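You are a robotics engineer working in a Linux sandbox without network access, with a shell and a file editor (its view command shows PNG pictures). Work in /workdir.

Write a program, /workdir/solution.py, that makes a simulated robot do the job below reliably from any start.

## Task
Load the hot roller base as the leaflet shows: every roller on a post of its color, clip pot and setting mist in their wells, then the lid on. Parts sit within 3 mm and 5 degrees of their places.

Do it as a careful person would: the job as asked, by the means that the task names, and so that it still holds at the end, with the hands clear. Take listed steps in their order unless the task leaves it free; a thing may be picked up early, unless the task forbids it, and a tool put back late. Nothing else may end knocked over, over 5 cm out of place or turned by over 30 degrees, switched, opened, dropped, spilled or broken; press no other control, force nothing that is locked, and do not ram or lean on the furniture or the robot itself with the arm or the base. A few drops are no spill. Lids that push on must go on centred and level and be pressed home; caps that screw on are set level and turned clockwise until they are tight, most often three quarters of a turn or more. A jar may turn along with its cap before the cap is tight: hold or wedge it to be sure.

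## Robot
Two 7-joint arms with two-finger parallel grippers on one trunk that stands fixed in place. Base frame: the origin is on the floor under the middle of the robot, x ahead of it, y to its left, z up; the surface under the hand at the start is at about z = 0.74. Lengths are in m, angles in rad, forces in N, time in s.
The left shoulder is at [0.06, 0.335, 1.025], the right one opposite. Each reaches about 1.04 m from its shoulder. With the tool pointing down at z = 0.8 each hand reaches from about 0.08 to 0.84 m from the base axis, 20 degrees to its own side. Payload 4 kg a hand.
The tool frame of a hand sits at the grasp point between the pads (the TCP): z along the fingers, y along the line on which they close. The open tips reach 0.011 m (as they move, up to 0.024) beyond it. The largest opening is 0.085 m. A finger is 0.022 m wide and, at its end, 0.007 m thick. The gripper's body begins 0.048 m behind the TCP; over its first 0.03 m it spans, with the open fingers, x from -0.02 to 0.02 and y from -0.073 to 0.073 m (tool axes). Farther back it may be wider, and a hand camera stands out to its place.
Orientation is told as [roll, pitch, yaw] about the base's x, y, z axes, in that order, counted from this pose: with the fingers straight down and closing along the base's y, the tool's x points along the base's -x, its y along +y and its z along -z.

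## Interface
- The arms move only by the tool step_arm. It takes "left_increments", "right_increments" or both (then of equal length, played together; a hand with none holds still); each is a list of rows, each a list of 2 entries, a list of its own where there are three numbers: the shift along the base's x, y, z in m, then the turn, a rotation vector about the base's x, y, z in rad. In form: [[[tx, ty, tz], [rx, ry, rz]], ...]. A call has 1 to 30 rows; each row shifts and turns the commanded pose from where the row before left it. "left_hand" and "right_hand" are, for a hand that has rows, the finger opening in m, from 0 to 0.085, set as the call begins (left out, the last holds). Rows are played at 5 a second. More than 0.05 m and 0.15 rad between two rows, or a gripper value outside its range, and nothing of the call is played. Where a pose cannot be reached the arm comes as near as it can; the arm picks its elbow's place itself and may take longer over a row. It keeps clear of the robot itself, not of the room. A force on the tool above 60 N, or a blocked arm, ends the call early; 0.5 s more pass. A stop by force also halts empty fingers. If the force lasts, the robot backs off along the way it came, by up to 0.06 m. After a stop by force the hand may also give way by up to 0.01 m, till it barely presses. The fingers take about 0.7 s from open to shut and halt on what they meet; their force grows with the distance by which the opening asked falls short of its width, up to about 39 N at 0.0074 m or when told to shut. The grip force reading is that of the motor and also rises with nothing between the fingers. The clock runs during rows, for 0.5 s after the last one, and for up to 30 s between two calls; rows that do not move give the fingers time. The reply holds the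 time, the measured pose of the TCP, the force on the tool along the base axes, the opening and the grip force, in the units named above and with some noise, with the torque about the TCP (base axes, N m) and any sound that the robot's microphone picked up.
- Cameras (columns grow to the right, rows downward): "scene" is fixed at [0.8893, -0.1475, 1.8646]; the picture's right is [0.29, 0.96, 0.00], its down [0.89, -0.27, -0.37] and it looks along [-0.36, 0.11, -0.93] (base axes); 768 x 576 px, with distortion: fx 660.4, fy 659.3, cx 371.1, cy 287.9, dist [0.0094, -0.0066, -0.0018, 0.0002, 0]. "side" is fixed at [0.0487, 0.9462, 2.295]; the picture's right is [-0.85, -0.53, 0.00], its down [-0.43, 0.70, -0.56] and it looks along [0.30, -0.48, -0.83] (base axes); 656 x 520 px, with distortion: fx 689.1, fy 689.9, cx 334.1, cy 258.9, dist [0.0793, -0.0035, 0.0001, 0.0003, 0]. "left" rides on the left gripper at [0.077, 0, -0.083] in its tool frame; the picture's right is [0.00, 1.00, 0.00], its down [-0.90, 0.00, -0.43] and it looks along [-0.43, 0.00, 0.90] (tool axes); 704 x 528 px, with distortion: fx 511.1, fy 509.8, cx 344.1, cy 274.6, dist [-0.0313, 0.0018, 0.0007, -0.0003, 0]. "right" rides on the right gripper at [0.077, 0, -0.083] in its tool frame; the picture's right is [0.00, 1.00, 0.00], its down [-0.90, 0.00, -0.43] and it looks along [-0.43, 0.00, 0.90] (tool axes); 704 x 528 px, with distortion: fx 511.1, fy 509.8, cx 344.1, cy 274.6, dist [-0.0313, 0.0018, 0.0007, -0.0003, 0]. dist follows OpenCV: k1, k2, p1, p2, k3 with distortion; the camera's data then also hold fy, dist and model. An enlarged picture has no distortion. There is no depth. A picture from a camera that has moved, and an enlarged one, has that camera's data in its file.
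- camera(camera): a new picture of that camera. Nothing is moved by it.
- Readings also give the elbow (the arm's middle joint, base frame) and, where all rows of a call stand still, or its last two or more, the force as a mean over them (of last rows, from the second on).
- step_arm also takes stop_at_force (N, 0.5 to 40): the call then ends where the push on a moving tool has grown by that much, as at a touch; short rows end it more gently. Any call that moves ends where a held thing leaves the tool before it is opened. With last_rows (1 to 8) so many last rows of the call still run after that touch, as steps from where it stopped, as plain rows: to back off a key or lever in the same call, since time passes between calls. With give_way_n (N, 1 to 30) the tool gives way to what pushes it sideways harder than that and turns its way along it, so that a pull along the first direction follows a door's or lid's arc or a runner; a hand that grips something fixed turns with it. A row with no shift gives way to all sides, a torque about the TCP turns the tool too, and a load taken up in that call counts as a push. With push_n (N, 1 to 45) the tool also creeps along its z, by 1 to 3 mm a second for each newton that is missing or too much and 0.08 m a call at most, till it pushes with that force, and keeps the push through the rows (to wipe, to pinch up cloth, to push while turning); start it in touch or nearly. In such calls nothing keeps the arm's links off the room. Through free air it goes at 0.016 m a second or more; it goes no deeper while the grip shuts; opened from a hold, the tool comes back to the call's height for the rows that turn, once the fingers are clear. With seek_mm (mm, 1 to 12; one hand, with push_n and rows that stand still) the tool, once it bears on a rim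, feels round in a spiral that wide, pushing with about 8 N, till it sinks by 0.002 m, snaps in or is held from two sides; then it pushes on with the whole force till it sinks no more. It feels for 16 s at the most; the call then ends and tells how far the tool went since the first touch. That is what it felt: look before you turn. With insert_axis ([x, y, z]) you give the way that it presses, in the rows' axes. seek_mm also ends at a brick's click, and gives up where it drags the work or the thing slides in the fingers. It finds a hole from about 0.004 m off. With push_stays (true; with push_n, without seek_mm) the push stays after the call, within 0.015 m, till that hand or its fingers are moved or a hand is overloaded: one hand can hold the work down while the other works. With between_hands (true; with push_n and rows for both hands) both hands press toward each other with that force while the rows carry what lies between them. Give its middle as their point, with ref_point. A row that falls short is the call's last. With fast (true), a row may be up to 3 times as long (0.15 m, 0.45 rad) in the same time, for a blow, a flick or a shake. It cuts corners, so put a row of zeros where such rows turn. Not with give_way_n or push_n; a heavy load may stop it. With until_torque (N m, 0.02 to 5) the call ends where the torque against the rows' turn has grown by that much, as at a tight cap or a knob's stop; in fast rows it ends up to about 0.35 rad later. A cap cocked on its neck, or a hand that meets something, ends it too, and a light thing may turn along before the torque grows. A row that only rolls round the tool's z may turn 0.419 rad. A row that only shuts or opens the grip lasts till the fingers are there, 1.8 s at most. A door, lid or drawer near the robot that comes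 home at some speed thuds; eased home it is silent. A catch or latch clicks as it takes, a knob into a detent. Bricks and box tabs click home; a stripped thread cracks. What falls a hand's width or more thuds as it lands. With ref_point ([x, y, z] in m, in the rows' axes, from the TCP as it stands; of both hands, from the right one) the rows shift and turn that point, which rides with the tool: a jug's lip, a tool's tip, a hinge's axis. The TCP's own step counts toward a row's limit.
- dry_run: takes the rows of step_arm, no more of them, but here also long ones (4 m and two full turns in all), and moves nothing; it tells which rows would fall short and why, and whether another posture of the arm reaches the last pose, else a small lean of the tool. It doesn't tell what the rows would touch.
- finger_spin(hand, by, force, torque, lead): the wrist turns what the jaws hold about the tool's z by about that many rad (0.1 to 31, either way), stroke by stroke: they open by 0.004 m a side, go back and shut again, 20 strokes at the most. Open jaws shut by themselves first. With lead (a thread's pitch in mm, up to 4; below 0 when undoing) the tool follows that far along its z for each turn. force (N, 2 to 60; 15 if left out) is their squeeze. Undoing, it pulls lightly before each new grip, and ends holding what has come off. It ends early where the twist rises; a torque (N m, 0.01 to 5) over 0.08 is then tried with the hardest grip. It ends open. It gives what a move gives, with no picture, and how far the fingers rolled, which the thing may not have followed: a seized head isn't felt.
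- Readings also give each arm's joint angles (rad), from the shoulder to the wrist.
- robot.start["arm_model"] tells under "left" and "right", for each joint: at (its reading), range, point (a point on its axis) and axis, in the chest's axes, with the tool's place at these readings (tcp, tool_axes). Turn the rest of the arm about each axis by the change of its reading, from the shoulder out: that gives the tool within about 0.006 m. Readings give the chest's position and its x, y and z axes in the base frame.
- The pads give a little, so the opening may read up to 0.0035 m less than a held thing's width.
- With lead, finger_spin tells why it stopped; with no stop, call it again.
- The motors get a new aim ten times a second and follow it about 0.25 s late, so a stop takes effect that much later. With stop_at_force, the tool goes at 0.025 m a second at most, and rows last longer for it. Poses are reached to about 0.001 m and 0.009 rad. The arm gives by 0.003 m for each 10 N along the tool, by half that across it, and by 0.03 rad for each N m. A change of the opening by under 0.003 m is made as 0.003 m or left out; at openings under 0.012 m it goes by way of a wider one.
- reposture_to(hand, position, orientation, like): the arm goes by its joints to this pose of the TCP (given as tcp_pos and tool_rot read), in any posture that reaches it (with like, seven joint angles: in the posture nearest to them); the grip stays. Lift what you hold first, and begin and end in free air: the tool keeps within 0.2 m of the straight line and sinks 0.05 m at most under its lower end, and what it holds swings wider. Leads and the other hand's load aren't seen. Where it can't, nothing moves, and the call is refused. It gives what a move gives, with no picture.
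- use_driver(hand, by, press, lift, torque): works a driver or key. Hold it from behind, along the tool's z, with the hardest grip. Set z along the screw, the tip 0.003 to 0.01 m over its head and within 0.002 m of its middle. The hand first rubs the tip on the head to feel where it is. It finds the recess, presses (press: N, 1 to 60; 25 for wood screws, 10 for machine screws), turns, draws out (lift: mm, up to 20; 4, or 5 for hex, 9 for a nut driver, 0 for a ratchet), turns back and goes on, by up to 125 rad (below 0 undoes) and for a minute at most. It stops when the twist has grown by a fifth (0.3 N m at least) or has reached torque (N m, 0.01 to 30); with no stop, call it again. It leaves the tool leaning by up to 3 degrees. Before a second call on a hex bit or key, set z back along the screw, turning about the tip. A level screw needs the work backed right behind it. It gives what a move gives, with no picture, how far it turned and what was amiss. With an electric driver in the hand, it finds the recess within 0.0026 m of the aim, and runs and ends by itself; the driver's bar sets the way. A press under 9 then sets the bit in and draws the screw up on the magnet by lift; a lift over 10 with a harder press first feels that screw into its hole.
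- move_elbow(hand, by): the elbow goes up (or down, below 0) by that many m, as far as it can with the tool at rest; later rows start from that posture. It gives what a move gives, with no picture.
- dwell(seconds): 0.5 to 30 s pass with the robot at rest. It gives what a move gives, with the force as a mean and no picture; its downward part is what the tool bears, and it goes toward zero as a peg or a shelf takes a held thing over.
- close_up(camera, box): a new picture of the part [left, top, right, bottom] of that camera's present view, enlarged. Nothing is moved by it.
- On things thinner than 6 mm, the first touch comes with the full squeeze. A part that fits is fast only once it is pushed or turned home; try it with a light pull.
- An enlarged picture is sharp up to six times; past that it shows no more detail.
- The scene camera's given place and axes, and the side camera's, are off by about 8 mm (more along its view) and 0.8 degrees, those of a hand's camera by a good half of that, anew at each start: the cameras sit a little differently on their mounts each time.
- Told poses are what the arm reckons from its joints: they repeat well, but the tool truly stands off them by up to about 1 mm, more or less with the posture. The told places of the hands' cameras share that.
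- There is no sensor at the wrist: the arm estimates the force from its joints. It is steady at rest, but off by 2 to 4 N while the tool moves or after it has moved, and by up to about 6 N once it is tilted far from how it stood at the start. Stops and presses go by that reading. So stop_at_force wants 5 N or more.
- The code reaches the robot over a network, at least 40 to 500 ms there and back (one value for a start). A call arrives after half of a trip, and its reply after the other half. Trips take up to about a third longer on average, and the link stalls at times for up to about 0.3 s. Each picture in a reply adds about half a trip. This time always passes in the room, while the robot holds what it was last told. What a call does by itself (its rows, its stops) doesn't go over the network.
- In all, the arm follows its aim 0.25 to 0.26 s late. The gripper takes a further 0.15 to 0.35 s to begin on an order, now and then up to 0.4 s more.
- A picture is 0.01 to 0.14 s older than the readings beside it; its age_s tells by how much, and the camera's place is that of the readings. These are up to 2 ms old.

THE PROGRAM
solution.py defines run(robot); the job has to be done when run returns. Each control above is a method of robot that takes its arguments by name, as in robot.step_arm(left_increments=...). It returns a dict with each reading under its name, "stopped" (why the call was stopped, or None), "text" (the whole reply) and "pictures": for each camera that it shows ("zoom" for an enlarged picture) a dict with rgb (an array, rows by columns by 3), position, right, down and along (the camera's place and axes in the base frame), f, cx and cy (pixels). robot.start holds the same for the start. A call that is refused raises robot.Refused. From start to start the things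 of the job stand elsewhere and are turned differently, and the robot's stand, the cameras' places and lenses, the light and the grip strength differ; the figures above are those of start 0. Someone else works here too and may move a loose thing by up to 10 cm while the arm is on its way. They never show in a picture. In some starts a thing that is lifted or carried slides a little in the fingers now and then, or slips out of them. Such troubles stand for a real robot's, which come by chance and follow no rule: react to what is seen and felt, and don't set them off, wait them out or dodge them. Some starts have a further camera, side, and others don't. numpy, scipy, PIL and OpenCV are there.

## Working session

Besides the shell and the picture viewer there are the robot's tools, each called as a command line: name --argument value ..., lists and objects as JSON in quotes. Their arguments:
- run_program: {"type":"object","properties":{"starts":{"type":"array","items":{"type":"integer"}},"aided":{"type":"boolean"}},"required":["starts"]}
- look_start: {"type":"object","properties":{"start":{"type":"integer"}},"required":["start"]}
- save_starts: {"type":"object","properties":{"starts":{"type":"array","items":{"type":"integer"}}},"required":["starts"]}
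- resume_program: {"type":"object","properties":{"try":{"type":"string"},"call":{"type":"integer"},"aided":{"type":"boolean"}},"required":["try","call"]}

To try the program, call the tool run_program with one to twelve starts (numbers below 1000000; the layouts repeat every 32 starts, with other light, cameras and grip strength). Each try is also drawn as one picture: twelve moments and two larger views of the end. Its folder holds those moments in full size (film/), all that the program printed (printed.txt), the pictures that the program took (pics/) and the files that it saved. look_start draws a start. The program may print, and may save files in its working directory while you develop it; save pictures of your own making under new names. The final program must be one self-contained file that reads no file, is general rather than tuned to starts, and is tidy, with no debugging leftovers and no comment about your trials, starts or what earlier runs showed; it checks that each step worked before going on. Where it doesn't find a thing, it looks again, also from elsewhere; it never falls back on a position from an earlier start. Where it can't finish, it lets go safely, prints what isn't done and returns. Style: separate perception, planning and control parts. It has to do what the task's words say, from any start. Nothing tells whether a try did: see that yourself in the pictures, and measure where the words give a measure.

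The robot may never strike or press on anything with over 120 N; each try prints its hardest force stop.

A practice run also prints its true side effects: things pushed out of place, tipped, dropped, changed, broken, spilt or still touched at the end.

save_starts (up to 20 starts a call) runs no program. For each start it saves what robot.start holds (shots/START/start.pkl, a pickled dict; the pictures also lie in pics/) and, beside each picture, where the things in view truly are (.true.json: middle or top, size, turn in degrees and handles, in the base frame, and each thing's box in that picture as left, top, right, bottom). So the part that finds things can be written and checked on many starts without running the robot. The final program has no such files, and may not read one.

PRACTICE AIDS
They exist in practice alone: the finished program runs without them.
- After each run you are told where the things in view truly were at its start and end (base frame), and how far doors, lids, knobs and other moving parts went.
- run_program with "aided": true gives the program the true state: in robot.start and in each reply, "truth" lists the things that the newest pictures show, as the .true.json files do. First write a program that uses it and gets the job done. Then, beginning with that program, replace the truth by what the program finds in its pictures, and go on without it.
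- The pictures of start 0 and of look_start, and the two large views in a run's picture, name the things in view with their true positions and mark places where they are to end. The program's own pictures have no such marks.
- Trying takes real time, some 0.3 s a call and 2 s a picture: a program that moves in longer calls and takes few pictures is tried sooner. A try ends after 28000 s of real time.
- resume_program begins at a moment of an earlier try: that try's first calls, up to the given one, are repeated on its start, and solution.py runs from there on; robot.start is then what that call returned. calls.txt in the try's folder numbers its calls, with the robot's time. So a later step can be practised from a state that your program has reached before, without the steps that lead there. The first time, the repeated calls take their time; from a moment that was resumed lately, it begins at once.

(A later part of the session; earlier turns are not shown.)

```bash
cd /workdir && sed -n 1,420p src/b_*.py
```

```text
# ======================================================================================
# Perception
# ======================================================================================

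# colour: ranges of (middle hue, half width in degrees, least and most saturation)
HUES = {"purple": [(275, 27, 0.22, 1.0)], "pink": [(342, 24, 0.05, 0.70)], "teal": [(177, 27, 0.22, 1.0)],
        "blue": [(224, 20, 0.38, 1.0)], "yellow": [(52, 12, 0.45, 1.0), (36, 7, 0.76, 1.0)],
        "red": [(4, 10, 0.70, 1.0)]}
# colour: weights of red, green and blue in a measure that falls at the colour's edge
CONTRASTS = {"purple": (0, -1, 1), "pink": (0.5, -1, 0.5), "teal": (-1, 1, 0), "blue": (-1, 0, 1),
             "yellow": (0, 1, -1), "dark": (-0.6, -0.4, 0), "tint": (-1.4, -1, 0)}


def has_colour(rgb, colour):
    """Which of these colour values count as the named colour."""
    if colour == "tint":
        return np.ones(rgb.shape[:-1], bool)
    hsv = cv2.cvtColor(np.ascontiguousarray(rgb, np.float32).reshape(-1, 1, 3), cv2.COLOR_RGB2HSV)
    hue, saturation, value = np.moveaxis(hsv.reshape(rgb.shape), -1, 0)
    if colour == "white":
        return (saturation * value < 0.2 * value + 4) & (value > 14)
    if colour == "dark":
        return (saturation * value < 26) & (value < 190)
    return (saturation * value > 9) & np.any(
        [(np.abs(wrap(hue - middle, 0, 360)) < spread) & (saturation >= least) & (saturation <= most)
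         for middle, spread, least, most in HUES[colour]], 0)


def contrast(rgb, colour):
    return rgb.min(-1) if colour == "white" else rgb @ np.float32(CONTRASTS[colour])


def disc(radius):
    return cv2.getStructuringElement(cv2.MORPH_ELLIPSE, (2 * int(round(radius)) + 1,) * 2)


def white_balance(pictures):
    """Gains that make the greyish parts of these pictures grey."""
    pixels = np.concatenate([cv2.blur(picture["rgb"], (5, 5))[::4, ::4].reshape(-1, 3) for picture in pictures])
    pixels = pixels[(pixels.max(1) < 248) & (pixels.max(1) > 45)].astype(np.float32)
    gains = np.ones(3, np.float32)
    for limit in (0.22, 0.14, 0.10):
        balanced = pixels * gains
        grey = pixels[np.ptp(balanced, axis=1) < limit * balanced.max(1)]
        if len(grey) > 200:
            gains = (grey.mean() / grey.mean(0)).astype(np.float32)
    return gains


class Lens:
    """Where a picture was taken from, corrected by the camera's mount, and how it projects."""

    def __init__(self, picture, mount):
        told = Rotation.from_matrix(np.array([picture[name] for name in ("right", "down", "along")]).T)
        self.pose = Pose(picture["position"], told.as_matrix()) @ Pose(mount[:3], turn(mount[3:]))
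        self.focal = np.array([picture["f"], picture.get("fy", picture["f"])])
        self.centre = np.array([picture["cx"], picture["cy"]])
        self.distortion = np.array(picture.get("dist", np.zeros(5)), float)

    def project(self, points):
        local = self.pose.local(points)
        flat = np.clip(local[..., :2] / np.maximum(local[..., 2:], 0.004), -2.5, 2.5)
        x, y = flat[..., 0], flat[..., 1]
        k1, k2, p1, p2, k3 = self.distortion
        r2 = np.minimum(x * x + y * y, 1.2)
        gain = 1 + r2 * (k1 + r2 * (k2 + r2 * k3))
        bent = np.stack([x * gain + 2 * p1 * x * y + p2 * (r2 + 2 * x * x),
                         y * gain + 2 * p2 * x * y + p1 * (r2 + 2 * y * y)], -1)
        return bent * self.focal + self.centre

    def rays(self, pixels):
        flat = (np.asarray(pixels, float).reshape(-1, 1, 2) - self.centre) / self.focal
        flat = cv2.undistortPoints(flat, np.eye(3), self.distortion).reshape(-1, 2)
        return unit(np.c_[flat, np.ones(len(flat))] @ self.pose.R.T)

    def slide_to(self, points, z):
        """The points at height z that lie on the same lines of sight."""
        way = np.asarray(points) - self.pose.p
        return self.pose.p + way * (z - self.pose.p[2]) / np.minimum(way[..., 2:], -1e-3)

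    def scale(self, points):
        """Pixels to the metre at these points."""
        return self.focal[0] / np.maximum(self.pose.local(points)[..., 2], 0.02)


class View(Lens):
    """A picture of a hand camera, with the part of it that the hand does not hide."""

    def __init__(self, picture, mount, gains, opening):
        super().__init__(picture, mount)
        self.picture = picture
        self.tool = Lens(picture, np.zeros(6)).pose @ CAMERA_IN_TOOL.inverse()
        raw = cv2.GaussianBlur(picture["rgb"].astype(np.float32), (0, 0), 0.8)
        clipped = np.clip((raw.min(-1, keepdims=True) - 215) / 35, 0, 1)
        self.rgb = raw * (gains + (1 - gains) * clipped)
        self.free = np.zeros(raw.shape[:2], np.uint8)
        self.free[2:-2, 2:-2] = 1
        slabs = finger_slabs(opening)
        for side in (1, -1):
            for pair in zip(slabs, slabs[1:]):
                self.fill(self.free, self.tool.apply([[sign * x, side * y, z] for x, inner, outer, z in pair
                                                      for sign in (1, -1) for y in (inner, outer)]), 0)
        self._masks = {}

    def fill(self, image, points, value):
        """Paint the outline of a convex body."""
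        hull = cv2.convexHull(self.project(points).astype(np.float32))
        cv2.fillConvexPoly(image, np.round(hull * 8).astype(np.int32), value, shift=3)

    def hide(self, points):
        """Leave a convex body, such as a held part, out of what is looked at."""
        self.fill(self.free, points, 0)

    def mask(self, colour):
        if colour not in self._masks:
            self._masks[colour] = has_colour(self.rgb, colour)
        return self._masks[colour]

    def sample(self, pixels):
        """Colours at these pixels, and whether the pixels are in free view."""
        grid = np.asarray(pixels, np.float32)
        grid = grid if grid.ndim == 3 else grid[None]
        rgb = cv2.remap(self.rgb, grid, None, cv2.INTER_LINEAR)
        free = cv2.remap(self.free, grid, None, cv2.INTER_NEAREST) > 0
        return rgb.reshape(*np.shape(pixels)[:-1], 3), free.reshape(np.shape(pixels)[:-1])

    def shows(self, points):
        return self.sample(self.project(np.reshape(points, (-1, 3))))[1]

    def from_above(self, z, step):
        """The picture laid onto a level plane: points, their colours, and which are in view."""
        rows, columns = self.free.shape
        corners = self.rays([[0, 0], [columns, 0], [0, rows], [columns, rows]])
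        reach = np.clip(self.slide_to(self.pose.p + corners, z) - self.pose.p, -0.45, 0.45) + self.pose.p
        x, y = np.meshgrid(*(np.arange(reach[:, i].min(), reach[:, i].max() + 8 * step, step) for i in (0, 1)))
        points = np.stack([x, y, np.full_like(x, z)], -1)
        return (points, *self.sample(self.project(points)))


# ---- fitting outlines to edges --------------------------------------------------------

@dataclass
class Edge:
    """Points on a body's outline, in its frame, with the colour that lies inside."""
    points: np.ndarray
    outward: np.ndarray
    colour: str
    along: np.ndarray = None

    def __post_init__(self):
        if self.along is None:
            self.along = np.cross(UP, self.outward)

    def only(self, keep):
        return Edge(self.points[keep], self.outward[keep], self.colour, self.along[keep])

    def faces(self, eye):
        return np.sum((eye - self.points) * self.outward, 1) > 0

    def wall(self, eye, height):
        """The outline of a wall that reaches down from here: its foot where it faces the eye."""
        return Edge(self.points - np.outer(self.faces(eye), UP * height), self.outward, self.colour)


def circle(centre, radius, colour, count=48):
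    return Edge(centre + radius * spokes(count), spokes(count), colour)


def rectangle(half, z, colour, corner, spacing):
    points, outward = [], []
    for across, along in ((0, 1), (1, 0)):
        length = half[along] - corner
        for side in (1, -1):
            for offset in np.linspace(-length, length, max(4, int(2 * length / spacing))):
                points.append(np.eye(3)[across] * side * half[across] + np.eye(3)[along] * offset + UP * z)
                outward.append(np.eye(3)[across] * side)
    return Edge(np.array(points), np.array(outward), colour)


def behind_columns(eye, points, columns):
    """Which points are hidden from the eye by upright columns (x, y, top, radius)."""
    if columns is None or len(columns) == 0:
        return np.zeros(len(points), bool)
    way = (eye - points)[:, None, :]
    to_column = columns[None, :, :2] - points[:, None, :2]
    rise = (columns[None, :, 2] - points[:, None, 2]) / np.maximum(way[..., 2], 1e-3)
    nearest = np.sum(to_column * way[..., :2], -1) / np.maximum(np.sum(way[..., :2] ** 2, -1), 1e-9)
    share = np.clip(nearest, 0, np.maximum(rise, 0))
    distance = np.linalg.norm(to_column - share[..., None] * way[..., :2], axis=-1)
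    return np.any((distance < columns[:, 3] + 0.0005) & (rise > 0.004), 1)


def find_edge(view, pose, edge, reach):
    """Look across an outline for its edge.

    Returns, for the points in free view: the points, the outline's normals in the picture,
    the pixels of the edge, and whether an edge was found there.
    """
    world = pose.apply(edge.points)
    pixels = view.project(world)
    along = unit(view.project(world + 1e-4 * edge.along @ pose.R.T) - pixels)
    normals = np.c_[along[:, 1], -along[:, 0]]
    outward = view.project(world + 1e-4 * edge.outward @ pose.R.T) - pixels
    normals *= np.where(np.sum(normals * outward, 1) < 0, -1, 1)[:, None]
    margin = 3
    span = max(2, int(np.ceil(reach * np.median(view.scale(world))))) + margin
    offsets = np.arange(-span, span + 1)
    rgb, free = view.sample(pixels[:, None] + offsets[:, None] * normals[:, None])
    level = contrast(rgb, edge.colour)
    fall = -cv2.sepFilter2D(level, -1, np.float32([-1, -2, 0, 2, 1]) / 8, np.float32([1]))
    inner = np.arange(margin, len(offsets) - margin)
    valid = (has_colour(rgb[:, inner - margin], edge.colour) & free[:, inner - margin] & free[:, inner + margin]
             & (level[:, inner - margin] - level[:, inner + margin] > np.minimum(7, 2 + 0.12 * rgb.max(-1)[:, inner - margin]))
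             & (fall[:, inner] >= fall[:, inner - 1]) & (fall[:, inner] > fall[:, inner + 1]))
    merit = np.where(valid, fall[:, inner] / (1 + 0.5 * (offsets[inner] / span) ** 2), 0)
    best, row = inner[merit.argmax(1)], np.arange(len(world))
    before, peak, after = (fall[row, best + i] for i in (-1, 0, 1))
    shift = offsets[best] + np.clip(0.5 * (before - after) / np.minimum(before - 2 * peak + after, -1e-6), -1, 1)
    seen = free[:, span - margin] & free[:, span + margin]
    return edge.points[seen], normals[seen], (pixels + shift[:, None] * normals)[seen], (merit.max(1) > 0)[seen]


@dataclass
class Fit:
    pose: Pose
    hits: np.ndarray    # for each part of the outline, the points that lie on an edge
    seen: np.ndarray    # and the points that are in view
    spread: np.ndarray  # how uncertain the three shifts and three turns are

    def support(self, parts=slice(None)):
        return np.sum(self.hits[parts]) / max(np.sum(self.seen[parts]), 12)


def fit_outline(views, outline, guess, freedom, reaches, axes=np.eye(3), columns=None):
    """Move a body until its outline lies on the edges in the views.

    outline(eye) lists its edges as seen from a point in its frame. freedom tells how far it
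    may be from the guess: three shifts along the given axes and three turns about them.
    """
    freedom = np.asarray(freedom, float)
    state, information = np.zeros(6), np.eye(6)

    def pose_at(x):
        step = x * freedom
        return Pose(guess.p + axes @ step[:3], turn(axes @ step[3:]) @ guess.R)

    def errors(x):
        pose = pose_at(x)
        return np.concatenate([np.zeros(0)] + [np.sum((view.project(pose.apply(points)) - pixels) * normals, 1)
                                               for view, _, points, normals, pixels in found])

    for reach in reaches:
        pose, found, seen = pose_at(state), [], 0
        for view in views:
            edges = outline(pose.local(view.pose.p))
            counts = np.zeros(len(edges))
            for index, edge in enumerate(edges):
                edge = edge.only(~behind_columns(view.pose.p, pose.apply(edge.points), columns))
                if len(edge.points):
                    points, normals, pixels, good = find_edge(view, pose, edge, reach)
                    counts[index] = len(good)
                    found.append((view, index, points[good], normals[good], pixels[good]))
            seen = seen + counts
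        coarse = max(0.8, 0.5 * reach * views[0].scale(pose.p))
        for tolerance in np.geomspace(coarse, max(0.6, coarse / 4), 4):
            error = errors(state)
            slopes = np.array([errors(state + 1e-3 * axis) - error for axis in np.eye(6)]).T * 1e3
            weight = 1 / (1 + (error / tolerance) ** 2) / tolerance ** 2
            information = slopes.T @ (slopes * weight[:, None]) + np.eye(6)
            state = state - np.linalg.solve(information, slopes.T @ (weight * error) + state)
    parts = np.concatenate([np.zeros(0, int)] + [np.full(len(item[2]), item[1]) for item in found])
    near = np.abs(errors(state)) < max(1.3, 0.00045 * views[0].scale(guess.p))
    hits = np.bincount(parts[near], minlength=len(seen))
    return Fit(pose_at(state), hits, seen, np.sqrt(np.diag(np.linalg.inv(information))) * freedom)


FIXED = 1e-6


# ---- the base -------------------------------------------------------------------------

def base_outline(filled):
    deck = rectangle(DECK_HALF, 0.0, "dark", 0.012, 0.004)

    def outline(eye):
        edges = [deck.wall(eye, DECK_STEP)]
        for slot in SLOTS:
            if slot in filled:
                continue
            if slot.kind.post:
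                edges.append(circle(slot.mouth, slot.kind.radius + RING_MARGIN, slot.kind.colour, 32))
            else:
                rim = circle(slot.mouth, slot.kind.radius + WELL_MARGIN, "white")
                edges.append(rim.only(rim.faces(eye)))
        return edges
    return outline


def track_base(view, scene, guess, shift, free_tilt=False):
    """Fit the base near a guess that may be off by about shift."""
    tilt = 0.02 if free_tilt else FIXED
    freedom = [shift, shift, shift if free_tilt else FIXED, tilt, tilt, shift / 0.15]
    reaches = [r for r in (0.012, 0.007, 0.004) if r < 2.1 * shift] + [0.0025, 0.0012]
    columns = np.vstack([Scene(guess, filled=scene.filled).base_columns(), scene.loose_columns()])
    return fit_outline([view], base_outline(scene.filled), guess, freedom, reaches, columns=columns)


def base_has_moved(view, scene):
    """Whether a view shows that the base no longer stands where it stood."""
    fit = track_base(view, scene, scene.base, 0.002)
    return fit.seen.sum() > 60 and fit.support() < 0.25


def find_base(view, scene, free_tilt=False):
    """Search a whole view for the pattern of coloured rings on the dark deck."""
    step = 0.004
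    points, rgb, free = view.from_above(scene.table + DECK_HEIGHT, step / 2)
    points = points[::2, ::2]

    def share(colour, size):
        blurred = cv2.blur((has_colour(rgb, colour) & free).astype(np.float32), (size, size))
        return np.ascontiguousarray(blurred[::2, ::2])

    shares = {kind.colour: share(kind.colour, 15) for kind in (LARGE, MEDIUM, SMALL)}
    shares["dark"] = 0.3 * share("dark", 5)
    probes = [(slot.mouth, slot.kind.colour) for slot in SLOTS if slot.kind.post]
    probes += [(np.array([x, y, 0]), "dark") for x in (-0.14, 0.085, 0.14) for y in (-0.072, 0.0, 0.072)]
    padded = {colour: np.pad(image, 45) for colour, image in shares.items()}
    rows, columns = points.shape[:2]
    guesses = []
    for yaw in np.arange(0, 2 * np.pi, deg(3)):
        score, rotation = 0, turn(UP * yaw)
        for place, colour in probes:
            dx, dy = np.round((rotation @ place)[:2] / step).astype(int) + 45
            score = score + padded[colour][dy:dy + rows, dx:dx + columns]
        best = np.unravel_index(score.argmax(), score.shape)
        guesses.append((score[best], Pose.level(points[best], yaw)))
    score, guess = max(guesses, key=lambda item: item[0])
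    if score < 2.5:
        return None
    fits = [track_base(view, scene, guess @ Pose([x, 0, 0]), 0.006, free_tilt) for x in (0, -0.056, 0.056)]
    best = max(fits, key=lambda fit: fit.hits.sum() * fit.support())
    best = track_base(view, scene, best.pose, 0.003, free_tilt)
    return best if best.support() > 0.55 and best.support(0) > 0.35 and best.hits.sum() > 60 else None


def solve_mount(views, bases):
    """The camera's true mount and the base's pose, from the base as each view shows it.

    Returns the mount as a shift and a turn in the camera's axes, the base, and the worst
    view's remaining error in pixels.
    """
    marks = np.array([slot.mouth for slot in SLOTS])
    sightings = []
    for view, base in zip(views, bases):
        points = base.apply(marks)
        shown = view.shows(points)
        sightings.append((view.picture, marks[shown], view.project(points[shown])))

    def errors(x):
        base = Pose.level(x[6:9], x[9])
        return [(Lens(picture, x[:6]).project(base.apply(points)) - pixels).ravel()
                for picture, points, pixels in sightings]

    def residuals(x):
        return np.concatenate([0.5 * error for error in errors(x)] + [x[:3] / 0.006, x[3:6] / 0.01])

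    x = least_squares(residuals, np.r_[np.zeros(6), bases[0].p, bases[0].yaw], x_scale=1e-3).x
    return x[:6], Pose.level(x[6:9], x[9]), max(np.sqrt(np.mean(error ** 2)) for error in errors(x))


# ---- rollers, pot and mist ------------------------------------------------------------

def part_hull(kind, pose, margin=0.0):
    return pose.apply(column(kind.radius + margin, -kind.height - margin, margin))


def top_outline(kind, mark):
    """The white dot or cap, and the far side of a roller's top."""
    def outline(eye):
        if kind.cap:
            rim = circle(-UP * CAP_ROUNDING, mark - CAP_ROUNDING, "white", 64)
            slope = np.maximum(np.sum((rim.points - eye) * rim.outward, 1), 0) / max(eye[2], 0.01)
            rim.points = rim.points + CAP_ROUNDING * unit(rim.outward + np.outer(slope, UP))
            return [rim.wall(eye, kind.cap - CAP_ROUNDING)]
        edges = [circle(np.zeros(3), mark, "white")]
        if mark < kind.radius:
            rim = circle(np.zeros(3), kind.radius, kind.colour)
            edges.append(rim.only(~rim.faces(eye)))
        return edges
    return outline


def whole_outline(kind):
    """The top of a part that is seen from above it, and its foot or the edges of its label."""
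    def outline(eye):
        rims = [circle(-UP * end, radius, colour, 96) for _, end, radius, colour in kind.bands[1:-1] or kind.sections[-1:]]
        return top_outline(kind, kind.mark)(eye) + [rim.only(rim.faces(eye)) for rim in rims]
    return outline


def paint(view, kind, pose):
    """Where each colour of a part would be in the picture."""
    image = np.zeros(view.free.shape, np.uint8)
    eye = pose.local(view.pose.p)
    colours = ["white", kind.colour]
    for start, end, radius, colour in sorted(kind.sections, key=lambda s: -abs(eye[2] + (s[0] + s[1]) / 2)):
        view.fill(image, pose.apply(column(radius, -end, -start)), 1 + colours.index(colour))
    if eye[2] > 0 and not kind.cap:
        view.fill(image, pose.apply(kind.mark * spokes(24)), 1)
    return {colour: image == 1 + index for index, colour in enumerate(colours)}


def colour_match(view, kind, pose):
    """The share of a part's own colour that is where it should be; None if little of it shows."""
    area = cv2.erode((paint(view, kind, pose)[kind.colour] & (view.free > 0)).astype(np.uint8), np.ones((3, 3)))
    least = (0.5 * kind.radius * view.scale(pose.p)) ** 2
    return view.mask(kind.colour)[area > 0].mean() if area.sum() > least else None
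```

```bash
cd /workdir && sed -n 421,810p src/b_*.py
```

```text
def fit_tops(view, kind, top, shift):
    """Fit the white dot or cap of an upright part near a guess. Yields its radius and the fit."""
    freedom = [shift, shift, 0.002, FIXED, FIXED, FIXED]
    reaches = [min(2 * shift, 0.8 * kind.mark), 0.002, 0.001]
    # Glare can bleach a pink top until it is white from rim to rim.
    for mark in (kind.mark, kind.radius) if kind is MEDIUM else (kind.mark,):
        yield mark, fit_outline([view], top_outline(kind, mark), Pose(top), freedom, reaches)


def track_top(view, kind, top, shift):
    """The top of an upright part near a guess, at the guess's height; None if it isn't there."""
    for mark, fit in fit_tops(view, kind, top, shift):
        if fit.support(0) > 0.6 and fit.hits[0] > 24 and abs(fit.pose.p[2] - top[2]) < 0.01:
            match = colour_match(view, kind, fit.pose)
            # Nothing else is like the pot's wide cap, and its side is often in deep shade.
            if kind is POT and (match is None or fit.support(0) > 0.85):
                match = 1.0
            if match is not None and match > (0.3 if mark > kind.mark or kind.cap else 0.5):
                return view.slide_to(fit.pose.p, top[2])
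    return None


def find_standing(view, level):
    """All upright parts in a view that stand at about this level, as (kind, top)."""
    step, plane = 0.001, level + LARGE.height
    points, rgb, free = view.from_above(plane, step)
    whiteness = rgb.min(-1)
    found = []
    for kind, mark in [(kind, kind.mark) for kind in KINDS] + [(MEDIUM, MEDIUM.radius)]:
        radius = mark / step * (view.pose.p[2] - plane) / max(view.pose.p[2] - level - kind.height, 0.02)
        half = int(radius + 7)
        distance = np.hypot(*np.mgrid[-half:half + 1, -half:half + 1])
        inside = (distance < radius - 1) & (distance > 0.5 * radius - 1)
        outside = (distance > radius + 1) & (distance < radius + 5)
        response = cv2.filter2D(whiteness, -1, np.float32(inside / inside.sum() - outside / outside.sum()))
        white = cv2.filter2D(np.float32(has_colour(rgb, "white") & free), -1, np.float32(inside / inside.sum()))
        near = cv2.blur(np.float32(has_colour(rgb, kind.colour) & free), (4 * half, 4 * half))
        peaks = ((response == cv2.dilate(response, np.ones((half, half)))) & (white > 0.6)
                 & (response > (30 if mark > 0.009 else 6)) & ((near > 0.01) | (kind is POT)))
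        for index in np.argsort(-(np.minimum(response, 40) * (near + 0.02))[peaks])[:12]:
            guess = view.slide_to(points[peaks][index], level + kind.height)
            if any(np.linalg.norm((guess - top)[:2]) < 0.015 for _, top in found):
                continue
            top = track_top(view, kind, guess, 0.003)
            if top is not None:
                found.append((kind, top))
    return found


def note_things(scene, view):
    """Bring the scene's loose parts in line with a view. Returns those that it shows."""
    columns = scene.base_columns()
    shown = []
    for kind, top in find_standing(view, scene.table + TRAY_FLOOR / 2):
        if scene.on_base(top, 0.5 * kind.radius) or behind_columns(view.pose.p, top[None], columns)[0]:
            continue
        seen = Thing(kind, Pose(top), np.linalg.norm(top - view.pose.p))
        known = [thing for thing in scene.loose(kind) if np.linalg.norm(thing.middle - seen.middle) < kind.radius]
        if not known:
            scene.things.append(seen)
        elif seen.distance < known[0].distance + 0.02 or np.linalg.norm(known[0].pose.p - top) > 0.005:
            known[0].pose, known[0].distance = seen.pose, seen.distance
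        shown.append(known[0] if known else seen)
    for thing in [thing for thing in scene.things if thing not in shown + scene.strays()]:
        kind, top = thing.kind, thing.pose.p
        if not view.shows(top + 0.7 * kind.radius * spokes(8)).all():
            continue
        top = track_top(view, kind, top, 0.003)
        if top is not None:
            thing.pose = Pose(top)
            shown.append(thing)
        elif (colour_match(view, kind, thing.pose) or 0) < 0.35:
            scene.things.remove(thing)
    return shown


def slot_is_filled(view, base, slot):
    """Whether a part sits in the slot; None if the view doesn't tell."""
    kind, seat = slot.kind, base.apply(slot.seat)
    if not view.shows(seat + 0.7 * kind.mark * spokes(8)).all():
        return None
    best = max((fit for _, fit in fit_tops(view, kind, seat, 0.002)), key=lambda fit: fit.support(0))
    if best.support(0) > 0.8 and np.linalg.norm(view.slide_to(best.pose.p, seat[2]) - seat) < 0.003:
        return True
    return False if best.support(0) < 0.55 else None


def fit_in_fingers(view, outline, guess, swing, reaches):
    """Fit a part that can slide along the pads and swing between them."""
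    return fit_outline([view], outline, guess, [0.004, 0.001, 0.004, deg(0.4), swing, FIXED], reaches, view.tool.R)


def track_held_top(view, kind, expected):
    """Fit the top of a part between the fingers. Only a roller's dot tells a swing, and only a clear one."""
    outline = top_outline(kind, kind.mark)
    best = fit_in_fingers(view, outline, expected, deg(5), [0.003, 0.0015, 0.0006])
    if best.support(0) < 0.6:
        for slide in (-0.005, 0.0, 0.006, 0.013):
            for swing in deg([0, -15, 15]):
                rotation = turn(view.tool.R[:, 1] * swing)
                top = view.tool.p + rotation @ (expected.p - view.tool.p - expected.axis * slide)
                fit = fit_in_fingers(view, outline, Pose(top, rotation @ expected.R), deg(8),
                                     [0.005, 0.003, 0.0015, 0.0006])
                best = max(best, fit, key=lambda item: item.hits.sum())
    if kind.cap or best.pose.axis @ expected.axis > np.cos(deg(4)):
        fit = fit_in_fingers(view, outline, Pose(best.pose.p, expected.R), FIXED, [0.0015, 0.0006])
        return fit if fit.support(0) > 0.5 else best
    return best


def track_held(view, kind, expected):
    """Fit a part between the fingers, down to its foot or its label where these stand out."""
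    top = track_held_top(view, kind, expected)
    fits = [fit_in_fingers(view, whole_outline(kind), Pose(top.pose.p, turn(view.tool.R[:, 1] * swing) @ top.pose.R),
                           deg(3), [0.003, 0.0015, 0.0006]) for swing in deg([0, -5, 5, -11, 11] if kind.cap else [0])]
    fits = [fit for fit in fits if fit.support(slice(len(top.hits), None)) > 0.6 and fit.hits[0] > 0.8 * top.hits[0]]
    best = max(fits, key=lambda fit: fit.hits.sum(), default=top)
    return best if best.pose.axis @ top.pose.axis < np.cos(deg(1.5)) else top


def has_slid(view, kind, expected):
    """Whether a held part's top has left the place between the fingers where it was."""
    fit = track_held_top(view, kind, expected)
    shift = view.project(fit.pose.p) - view.project(expected.p)
    return (fit.support(0) < 0.5 or np.linalg.norm(shift) > 3 or np.linalg.norm(fit.pose.p - expected.p) > 0.002
            or fit.pose.angle_to(expected) > deg(3))


def find_clutter(view, level):
    """Bins and cloths near the work as rows of x, y, top, radius."""
    points, rgb, free = view.from_above(level + 0.045, 0.003)
    rows = []
    for colours, height in ((("blue",), 0.05), (("red", "yellow"), 0.09)):
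        mask = np.any([has_colour(rgb, colour) for colour in colours], 0) & free
        _, labels, stats, _ = cv2.connectedComponentsWithStats(cv2.morphologyEx(
            mask.astype(np.uint8), cv2.MORPH_OPEN, np.ones((3, 3))))
        wide = np.flatnonzero(stats[1:, 2:4].max(1) * 0.003 > 0.1) + 1
        for x, y, _ in points[::3, ::3][np.isin(labels, wide)[::3, ::3]]:
            rows.append([x, y, level + height, 0.006])
    return np.array(rows).reshape(-1, 4)


def find_bare_spots(view, level):
    """Points at this level round which the view shows no edge of anything."""
    step = 0.002
    points, rgb, free = view.from_above(level, step)
    shades = np.log(cv2.GaussianBlur(rgb, (0, 0), 0.8) + 15)
    ripple = np.abs(shades - cv2.GaussianBlur(shades, (0, 0), 2.5)).max(-1)
    smooth = free & (ripple < max(0.10, 3 * np.median(ripple[free])))
    room = cv2.distanceTransform(np.uint8(smooth), cv2.DIST_L2, 3) * step
    return points[::5, ::5][room[::5, ::5] > 0.032]


# ---- parts that have fallen -----------------------------------------------------------

def colour_evidence(view, scene, colour, on_base):
    """For each pixel: 1 where a colour shows that nothing known explains, -1 where it doesn't
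    show and neither shade nor anything known could hide it, else 0."""
    base = scene.base
    bodies = [(thing.kind.colour, part_hull(thing.kind, thing.pose, 0.002)) for thing in scene.things]
    for slot in SLOTS:
        kind = slot.kind
        if slot in scene.filled:
            bodies.append((kind.colour, part_hull(kind, base @ Pose(slot.seat), 0.002)))
        elif kind.post:
            bodies.append((colour, base.apply(slot.mouth + column(kind.post + 0.001, 0, POST_HEIGHT))))
        if kind.post and kind.colour == colour:
            bodies.append((colour, base.apply(slot.mouth + column(kind.radius + RING_MARGIN + 0.002, 0, 0))))
    if scene.lid is not None:
        bodies.append((colour, handle_hull(scene.lid, 0.003)))
        bodies.append(("pink", scene.lid.apply(block(LID_HALF, -LID_HEIGHT, -HANDLE_HEIGHT))))
    if not on_base:
        bodies.append((None, base.apply(block(BASE_HALF, -DECK_HEIGHT, 0))))
    unexplained, unhidden = view.free.copy(), view.free.copy()
    for own, hull in bodies:
        view.fill(unhidden, hull, 0)
        if own == colour:
            view.fill(unexplained, hull, 0)
    shows = cv2.morphologyEx(np.uint8(view.mask(colour)), cv2.MORPH_CLOSE, disc(4 if colour == "yellow" else 2))
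    lit = np.clip(view.rgb.max(-1) / 25 - 0.4, 0.15, 1)
    return np.float32(shows & unexplained) - np.float32((1 - shows) & unhidden) * lit


def find_patches(view, scene, kind):
    """Where a view shows an unexplained patch that could be a part of this kind."""
    scale = view.scale(view.slide_to(view.pose.apply([0, 0, 1]), scene.table))
    mask = np.uint8(colour_evidence(view, scene, kind.colour, True) > 0)
    _, _, stats, centres = cv2.connectedComponentsWithStats(cv2.morphologyEx(mask, cv2.MORPH_OPEN, disc(0.0035 * scale)))
    places = []
    for size, area, ray in zip(stats[1:, 2:4].max(1), stats[1:, 4], view.rays(centres)[1:]):
        place = view.slide_to(view.pose.p + ray, scene.base.p[2] + kind.radius)
        if not scene.on_base(place):
            place = view.slide_to(place, scene.table + kind.radius)
        scale = view.scale(place)
        cluttered = np.any(np.linalg.norm(scene.clutter[:, :2] - place[:2], axis=1) < 0.012)
        if size / scale < 0.13 and area / scale ** 2 > 1.2 * kind.radius ** 2 and not cluttered:
            places.append(place)
    return [place for place in places if scene.before_leaflet(place[None], scene.back + 0.08)]


def coloured_skin(kind):
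    """Points spread over the coloured surface of a part, and their normals times their areas."""
    ring, points, faces = spokes(16), [], []
    for start, end, radius, colour in kind.sections:
        count = max(2, round((end - start) / 0.007))
        for index in range(count if colour == kind.colour else 0):
            points.append(radius * ring - UP * (start + (index + 0.5) * (end - start) / count))
            faces.append(ring * 2 * np.pi * radius * (end - start) / count)
    inner = 0.0 if kind.cap else kind.mark
    for depth, outward in [(kind.sections[-1][1], -UP)] + ([] if kind.cap else [(0.0, UP)]):
        for share in (0.25, 0.75):
            points.append(np.sqrt(inner ** 2 + share * (kind.radius ** 2 - inner ** 2)) * ring - UP * depth)
            faces.append(np.tile(outward, (len(ring), 1)) * np.pi * (kind.radius ** 2 - inner ** 2) / 2)
    return np.vstack(points), np.vstack(faces) / len(ring)


class Silhouettes:
    """Tells how well a part would cover the unexplained patches of its colour in some views."""

    def __init__(self, views, scene, kind, place):
        self.views, self.kind = views, kind
        self.maps = [cv2.GaussianBlur(colour_evidence(view, scene, kind.colour, scene.on_base(place, -0.005)),
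                                      (0, 0), 0.001 * view.scale(place)) for view in views]
        self.points, self.faces = coloured_skin(kind)
        self.points = self.points + UP * kind.height / 2

    def cover(self, middles, axes):
        """For each pose, the area on its colour less the area off it."""
        frames = np.swapaxes(frames_along(axes), 1, 2)
        points, faces, total = self.points @ frames + middles[:, None], self.faces @ frames, 0
        for view, image in zip(self.views, self.maps):
            areas = np.maximum(faces @ unit(view.pose.p - middles)[..., None], 0)[..., 0]
            total = total + np.sum(areas * cv2.remap(image, np.float32(view.project(points)), None, cv2.INTER_LINEAR), 1)
        return total

    def refine(self, middles, axes, floor, shifts, random):
        """Let the best poses breed, with ever smaller changes. Returns the cover, the middle and the axis."""
        for shift in (*shifts, 0):
            lowest = (middles[:, 2] - np.abs(axes[:, 2]) * self.kind.height / 2
                      - self.kind.radius * np.hypot(axes[:, 0], axes[:, 1]))
            middles = middles + np.outer(np.maximum(floor - lowest, 0), UP)
            cover = self.cover(middles, axes)
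            best = np.argsort(-cover)[:12]
            result = cover[best[0]], middles[best[0]], axes[best[0]]
            parents = np.resize(best, 300)
            middles = middles[parents] + shift * random.normal(size=(300, 3))
            axes = unit(axes[parents] + shift / 0.03 * random.normal(size=(300, 3)))
        return result

    def shares(self, pose):
        """The mean evidence for the colour where the part would show it, and in a band round the part."""
        inside, around = [], []
        for view, image in zip(self.views, self.maps):
            band = np.zeros_like(view.free)
            view.fill(band, part_hull(self.kind, pose, 0.010), 1)
            view.fill(band, part_hull(self.kind, pose, 0.004), 0)
            inside.append(image[paint(view, self.kind, pose)[self.kind.colour]])
            around.append(image[band > 0])
        inside, around = np.concatenate(inside), np.concatenate(around)
        return inside.sum() / max(np.abs(inside).sum(), 0.5 * len(inside), 1), np.sum(around > 0) / max(len(around), 1)


def dot_contrast(views, kind, pose, columns):
    """How much whiter the middle of a roller's end is than the rest of it, as far as the views see it."""
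    total = 0.0
    for view in views:
        facing = pose.axis @ unit(view.pose.p - pose.p)
        if facing > 0.15 and not behind_columns(view.pose.p, pose.p[None], columns)[0]:
            dot, rim = (np.median(view.sample(view.project(pose.apply(radius * spokes(12))))[0].min(-1))
                        for radius in (0.45 * kind.mark, (kind.mark + kind.radius) / 2))
            total += facing * (dot - rim) / (dot + rim + 10)
    return total


def locate_part(views, scene, kind, place):
    """A part near a place, however it lies, from views from several sides; None if there is none."""
    silhouettes, random = Silhouettes(views, scene, kind, place), np.random.default_rng(0)
    floor = scene.base.p[2] if scene.on_base(place, -0.02) else scene.table
    middles = place + random.uniform([-0.025, -0.025, -0.005], [0.025, 0.025, 0.05], (3000, 3))
    _, middle, axis = silhouettes.refine(middles, unit(random.normal(size=(3000, 3)) * [1, 1, 0.6]), floor,
                                         (0.007, 0.005, 0.004), random)
    options = []
    for way in (axis, -axis):
        cover, centre, way = silhouettes.refine(middle[None], way[None], floor, np.geomspace(0.006, 0.0003, 8), random)
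        pose = Pose.along(centre + way * kind.height / 2, way)
        options.append((cover if kind.cap else dot_contrast(views, kind, pose, scene.base_columns()), pose))
    pose = max(options, key=lambda option: option[0])[1]
    inside, around = silhouettes.shares(pose)
    return Thing(kind, pose, 0.3) if inside > 0.55 and around < 0.3 else None


def find_on_deck(views, scene):
    """Parts that stand on the deck but not in their slots, as two or more views agree."""
    sightings = [(kind, top) for view in views for kind, top in find_standing(view, scene.base.p[2])
                 if scene.on_base(top, -0.008) and not any(
                     slot.kind is kind and np.linalg.norm(scene.base.local(top)[:2] - slot.mouth[:2]) < 0.012
                     for slot in SLOTS)]
    things = []
    for kind, top in sightings:
        alike = [other for _, other in sightings if np.linalg.norm(other - top) < 0.003]
        if len(alike) > 1 and all(np.linalg.norm(thing.pose.p - top) > 0.012 for thing in things + scene.things):
            things.append(Thing(kind, Pose(np.mean(alike, 0)), 0.3))
    return things


def follow_fallen(view, scene, thing):
    """How far a fallen part has rolled since it was located; None if it isn't near there any more."""
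    silhouettes = Silhouettes([view], scene.without(thing), thing.kind, thing.middle)
    shifts = np.array([[x, y, 0] for x, y in product(np.linspace(-0.012, 0.012, 17), repeat=2)])
    cover = silhouettes.cover(thing.middle + shifts, np.tile(thing.pose.axis, (len(shifts), 1)))
    shift = shifts[np.argmax(cover - 12 * abs(cover.max()) * np.linalg.norm(shifts, axis=1))]
    found = np.linalg.norm(shift) < 0.011 and silhouettes.shares(thing.pose.shifted(shift))[0] > 0.15
    return shift if found else None


# ---- the lid --------------------------------------------------------------------------

def handle_hull(pose, margin=0.0):
    return pose.apply(block(HANDLE_HALF + margin, -HANDLE_HEIGHT, margin))


def lid_outline(eye):
    """The handle, the lid's outer outline, and the foot of the walls seen through its top."""
    handle = rectangle(HANDLE_HALF, -0.0035, "purple", 0.003, 0.001)
    top = rectangle(LID_HALF, -LID_SHOULDER, "tint", 0.02, 0.005)
    foot = rectangle(LID_HALF - LID_WALL, -LID_HEIGHT, "tint", 0.02, 0.005)
    foot = Edge(foot.points, -foot.outward, "tint")
    return [handle.wall(eye, HANDLE_HEIGHT - 0.0035), top.wall(eye, LID_HEIGHT - LID_SHOULDER),
            foot.only(np.sum((eye - foot.points) * foot.outward, 1) > 0.015)]


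def track_lid(views, guess, shift, free_tilt=False):
    """Fit the lid near a guess that may be off by about shift."""
    tilt = 0.03 if free_tilt else FIXED
    freedom = [shift, shift, max(shift, 0.004) if free_tilt else 0.0005, tilt, tilt, shift / 0.06]
    reaches = [r for r in (0.010, 0.005) if r < 2.1 * shift] + [0.003, 0.0015]
    return fit_outline(views, lid_outline, guess, freedom, reaches)


def track_held_lid(view, expected):
    """Fit the lid as it hangs between the fingers."""
    freedom = [0.003, 0.003, 0.003, deg(2), deg(2), deg(1)]
    fits = [fit_outline([view], lid_outline, expected, freedom, reaches)
            for reaches in ([0.003, 0.002, 0.001], [0.012, 0.007, 0.004, 0.002, 0.001])]
    return max(fits, key=lambda fit: fit.hits.sum())


def handle_outline(eye):
    return lid_outline(eye)[:1]


def find_handles(view, height):
    """Level poses of what could be the lid's handle in a view, were its top at this height."""
    step = 0.001
    points, rgb, free = view.from_above(height, step)
    mask = cv2.morphologyEx(np.uint8(has_colour(rgb, "purple") & free), cv2.MORPH_OPEN, np.ones((7, 7)))
    # A handle is too narrow to hold the disc that fits into a purple roller or its ring.
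    wide = cv2.morphologyEx(mask, cv2.MORPH_OPEN, disc(16))
    boxes = map(cv2.minAreaRect, cv2.findContours(mask - wide, cv2.RETR_EXTERNAL, cv2.CHAIN_APPROX_NONE)[0])
    return [Pose.level(points[0, 0] + step * np.array([*centre, 0]), deg(angle + 90 * (size[1] > size[0])))
            for centre, size, angle in boxes if 0.045 < max(size) * step < 0.085 and 0.009 < min(size) * step < 0.033]


def find_lid(view, height):
    """Search a whole view for the lid, standing level with its handle's top at about this height."""
    fits = []
    for guess in find_handles(view, height):
        handle = fit_outline([view], handle_outline, guess, [0.005, 0.005, FIXED, FIXED, FIXED, 0.1], [0.007, 0.004, 0.002])
        fits.append(track_lid([view], handle.pose, 0.003))
    return max((fit for fit in fits if fit.support(0) > 0.3 and fit.support(slice(1, None)) > 0.6),
               key=lambda fit: fit.hits.sum(), default=None)


def locate_lid(views, sighting, guess):
    """The lid however it leans, from several views and the one in which its handle was sighted; or None."""
    reaches = [0.012, 0.007, 0.004, 0.002]
    handle = max((fit_outline(views, handle_outline, Pose(sighting.slide_to(guess.p, guess.p[2] + rise), guess.R),
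                              [0.008, 0.008, 0.008, 0.1, 0.2, 0.15], reaches, guess.R)
                  for rise in np.arange(-0.04, 0.06, 0.012)), key=lambda fit: fit.hits.sum()).pose
    middle, along = handle.apply(-UP * HANDLE_HEIGHT / 2), handle.R[:, 0]
    level = np.c_[along, unit(np.cross(UP, along)), np.cross(along, unit(np.cross(UP, along)))]
    rolled = [Pose(middle, turn(along * roll) @ level) @ Pose(UP * HANDLE_HEIGHT / 2) for roll in deg(np.arange(-40, 41, 8))]
    fit = max((fit_outline(views, lid_outline, pose, [0.003] * 3 + [0.08] * 3, reaches) for pose in rolled),
              key=lambda fit: fit.hits.sum())
    return fit if fit.support(0) > 0.45 and fit.support(slice(1, None)) > 0.3 else None
```

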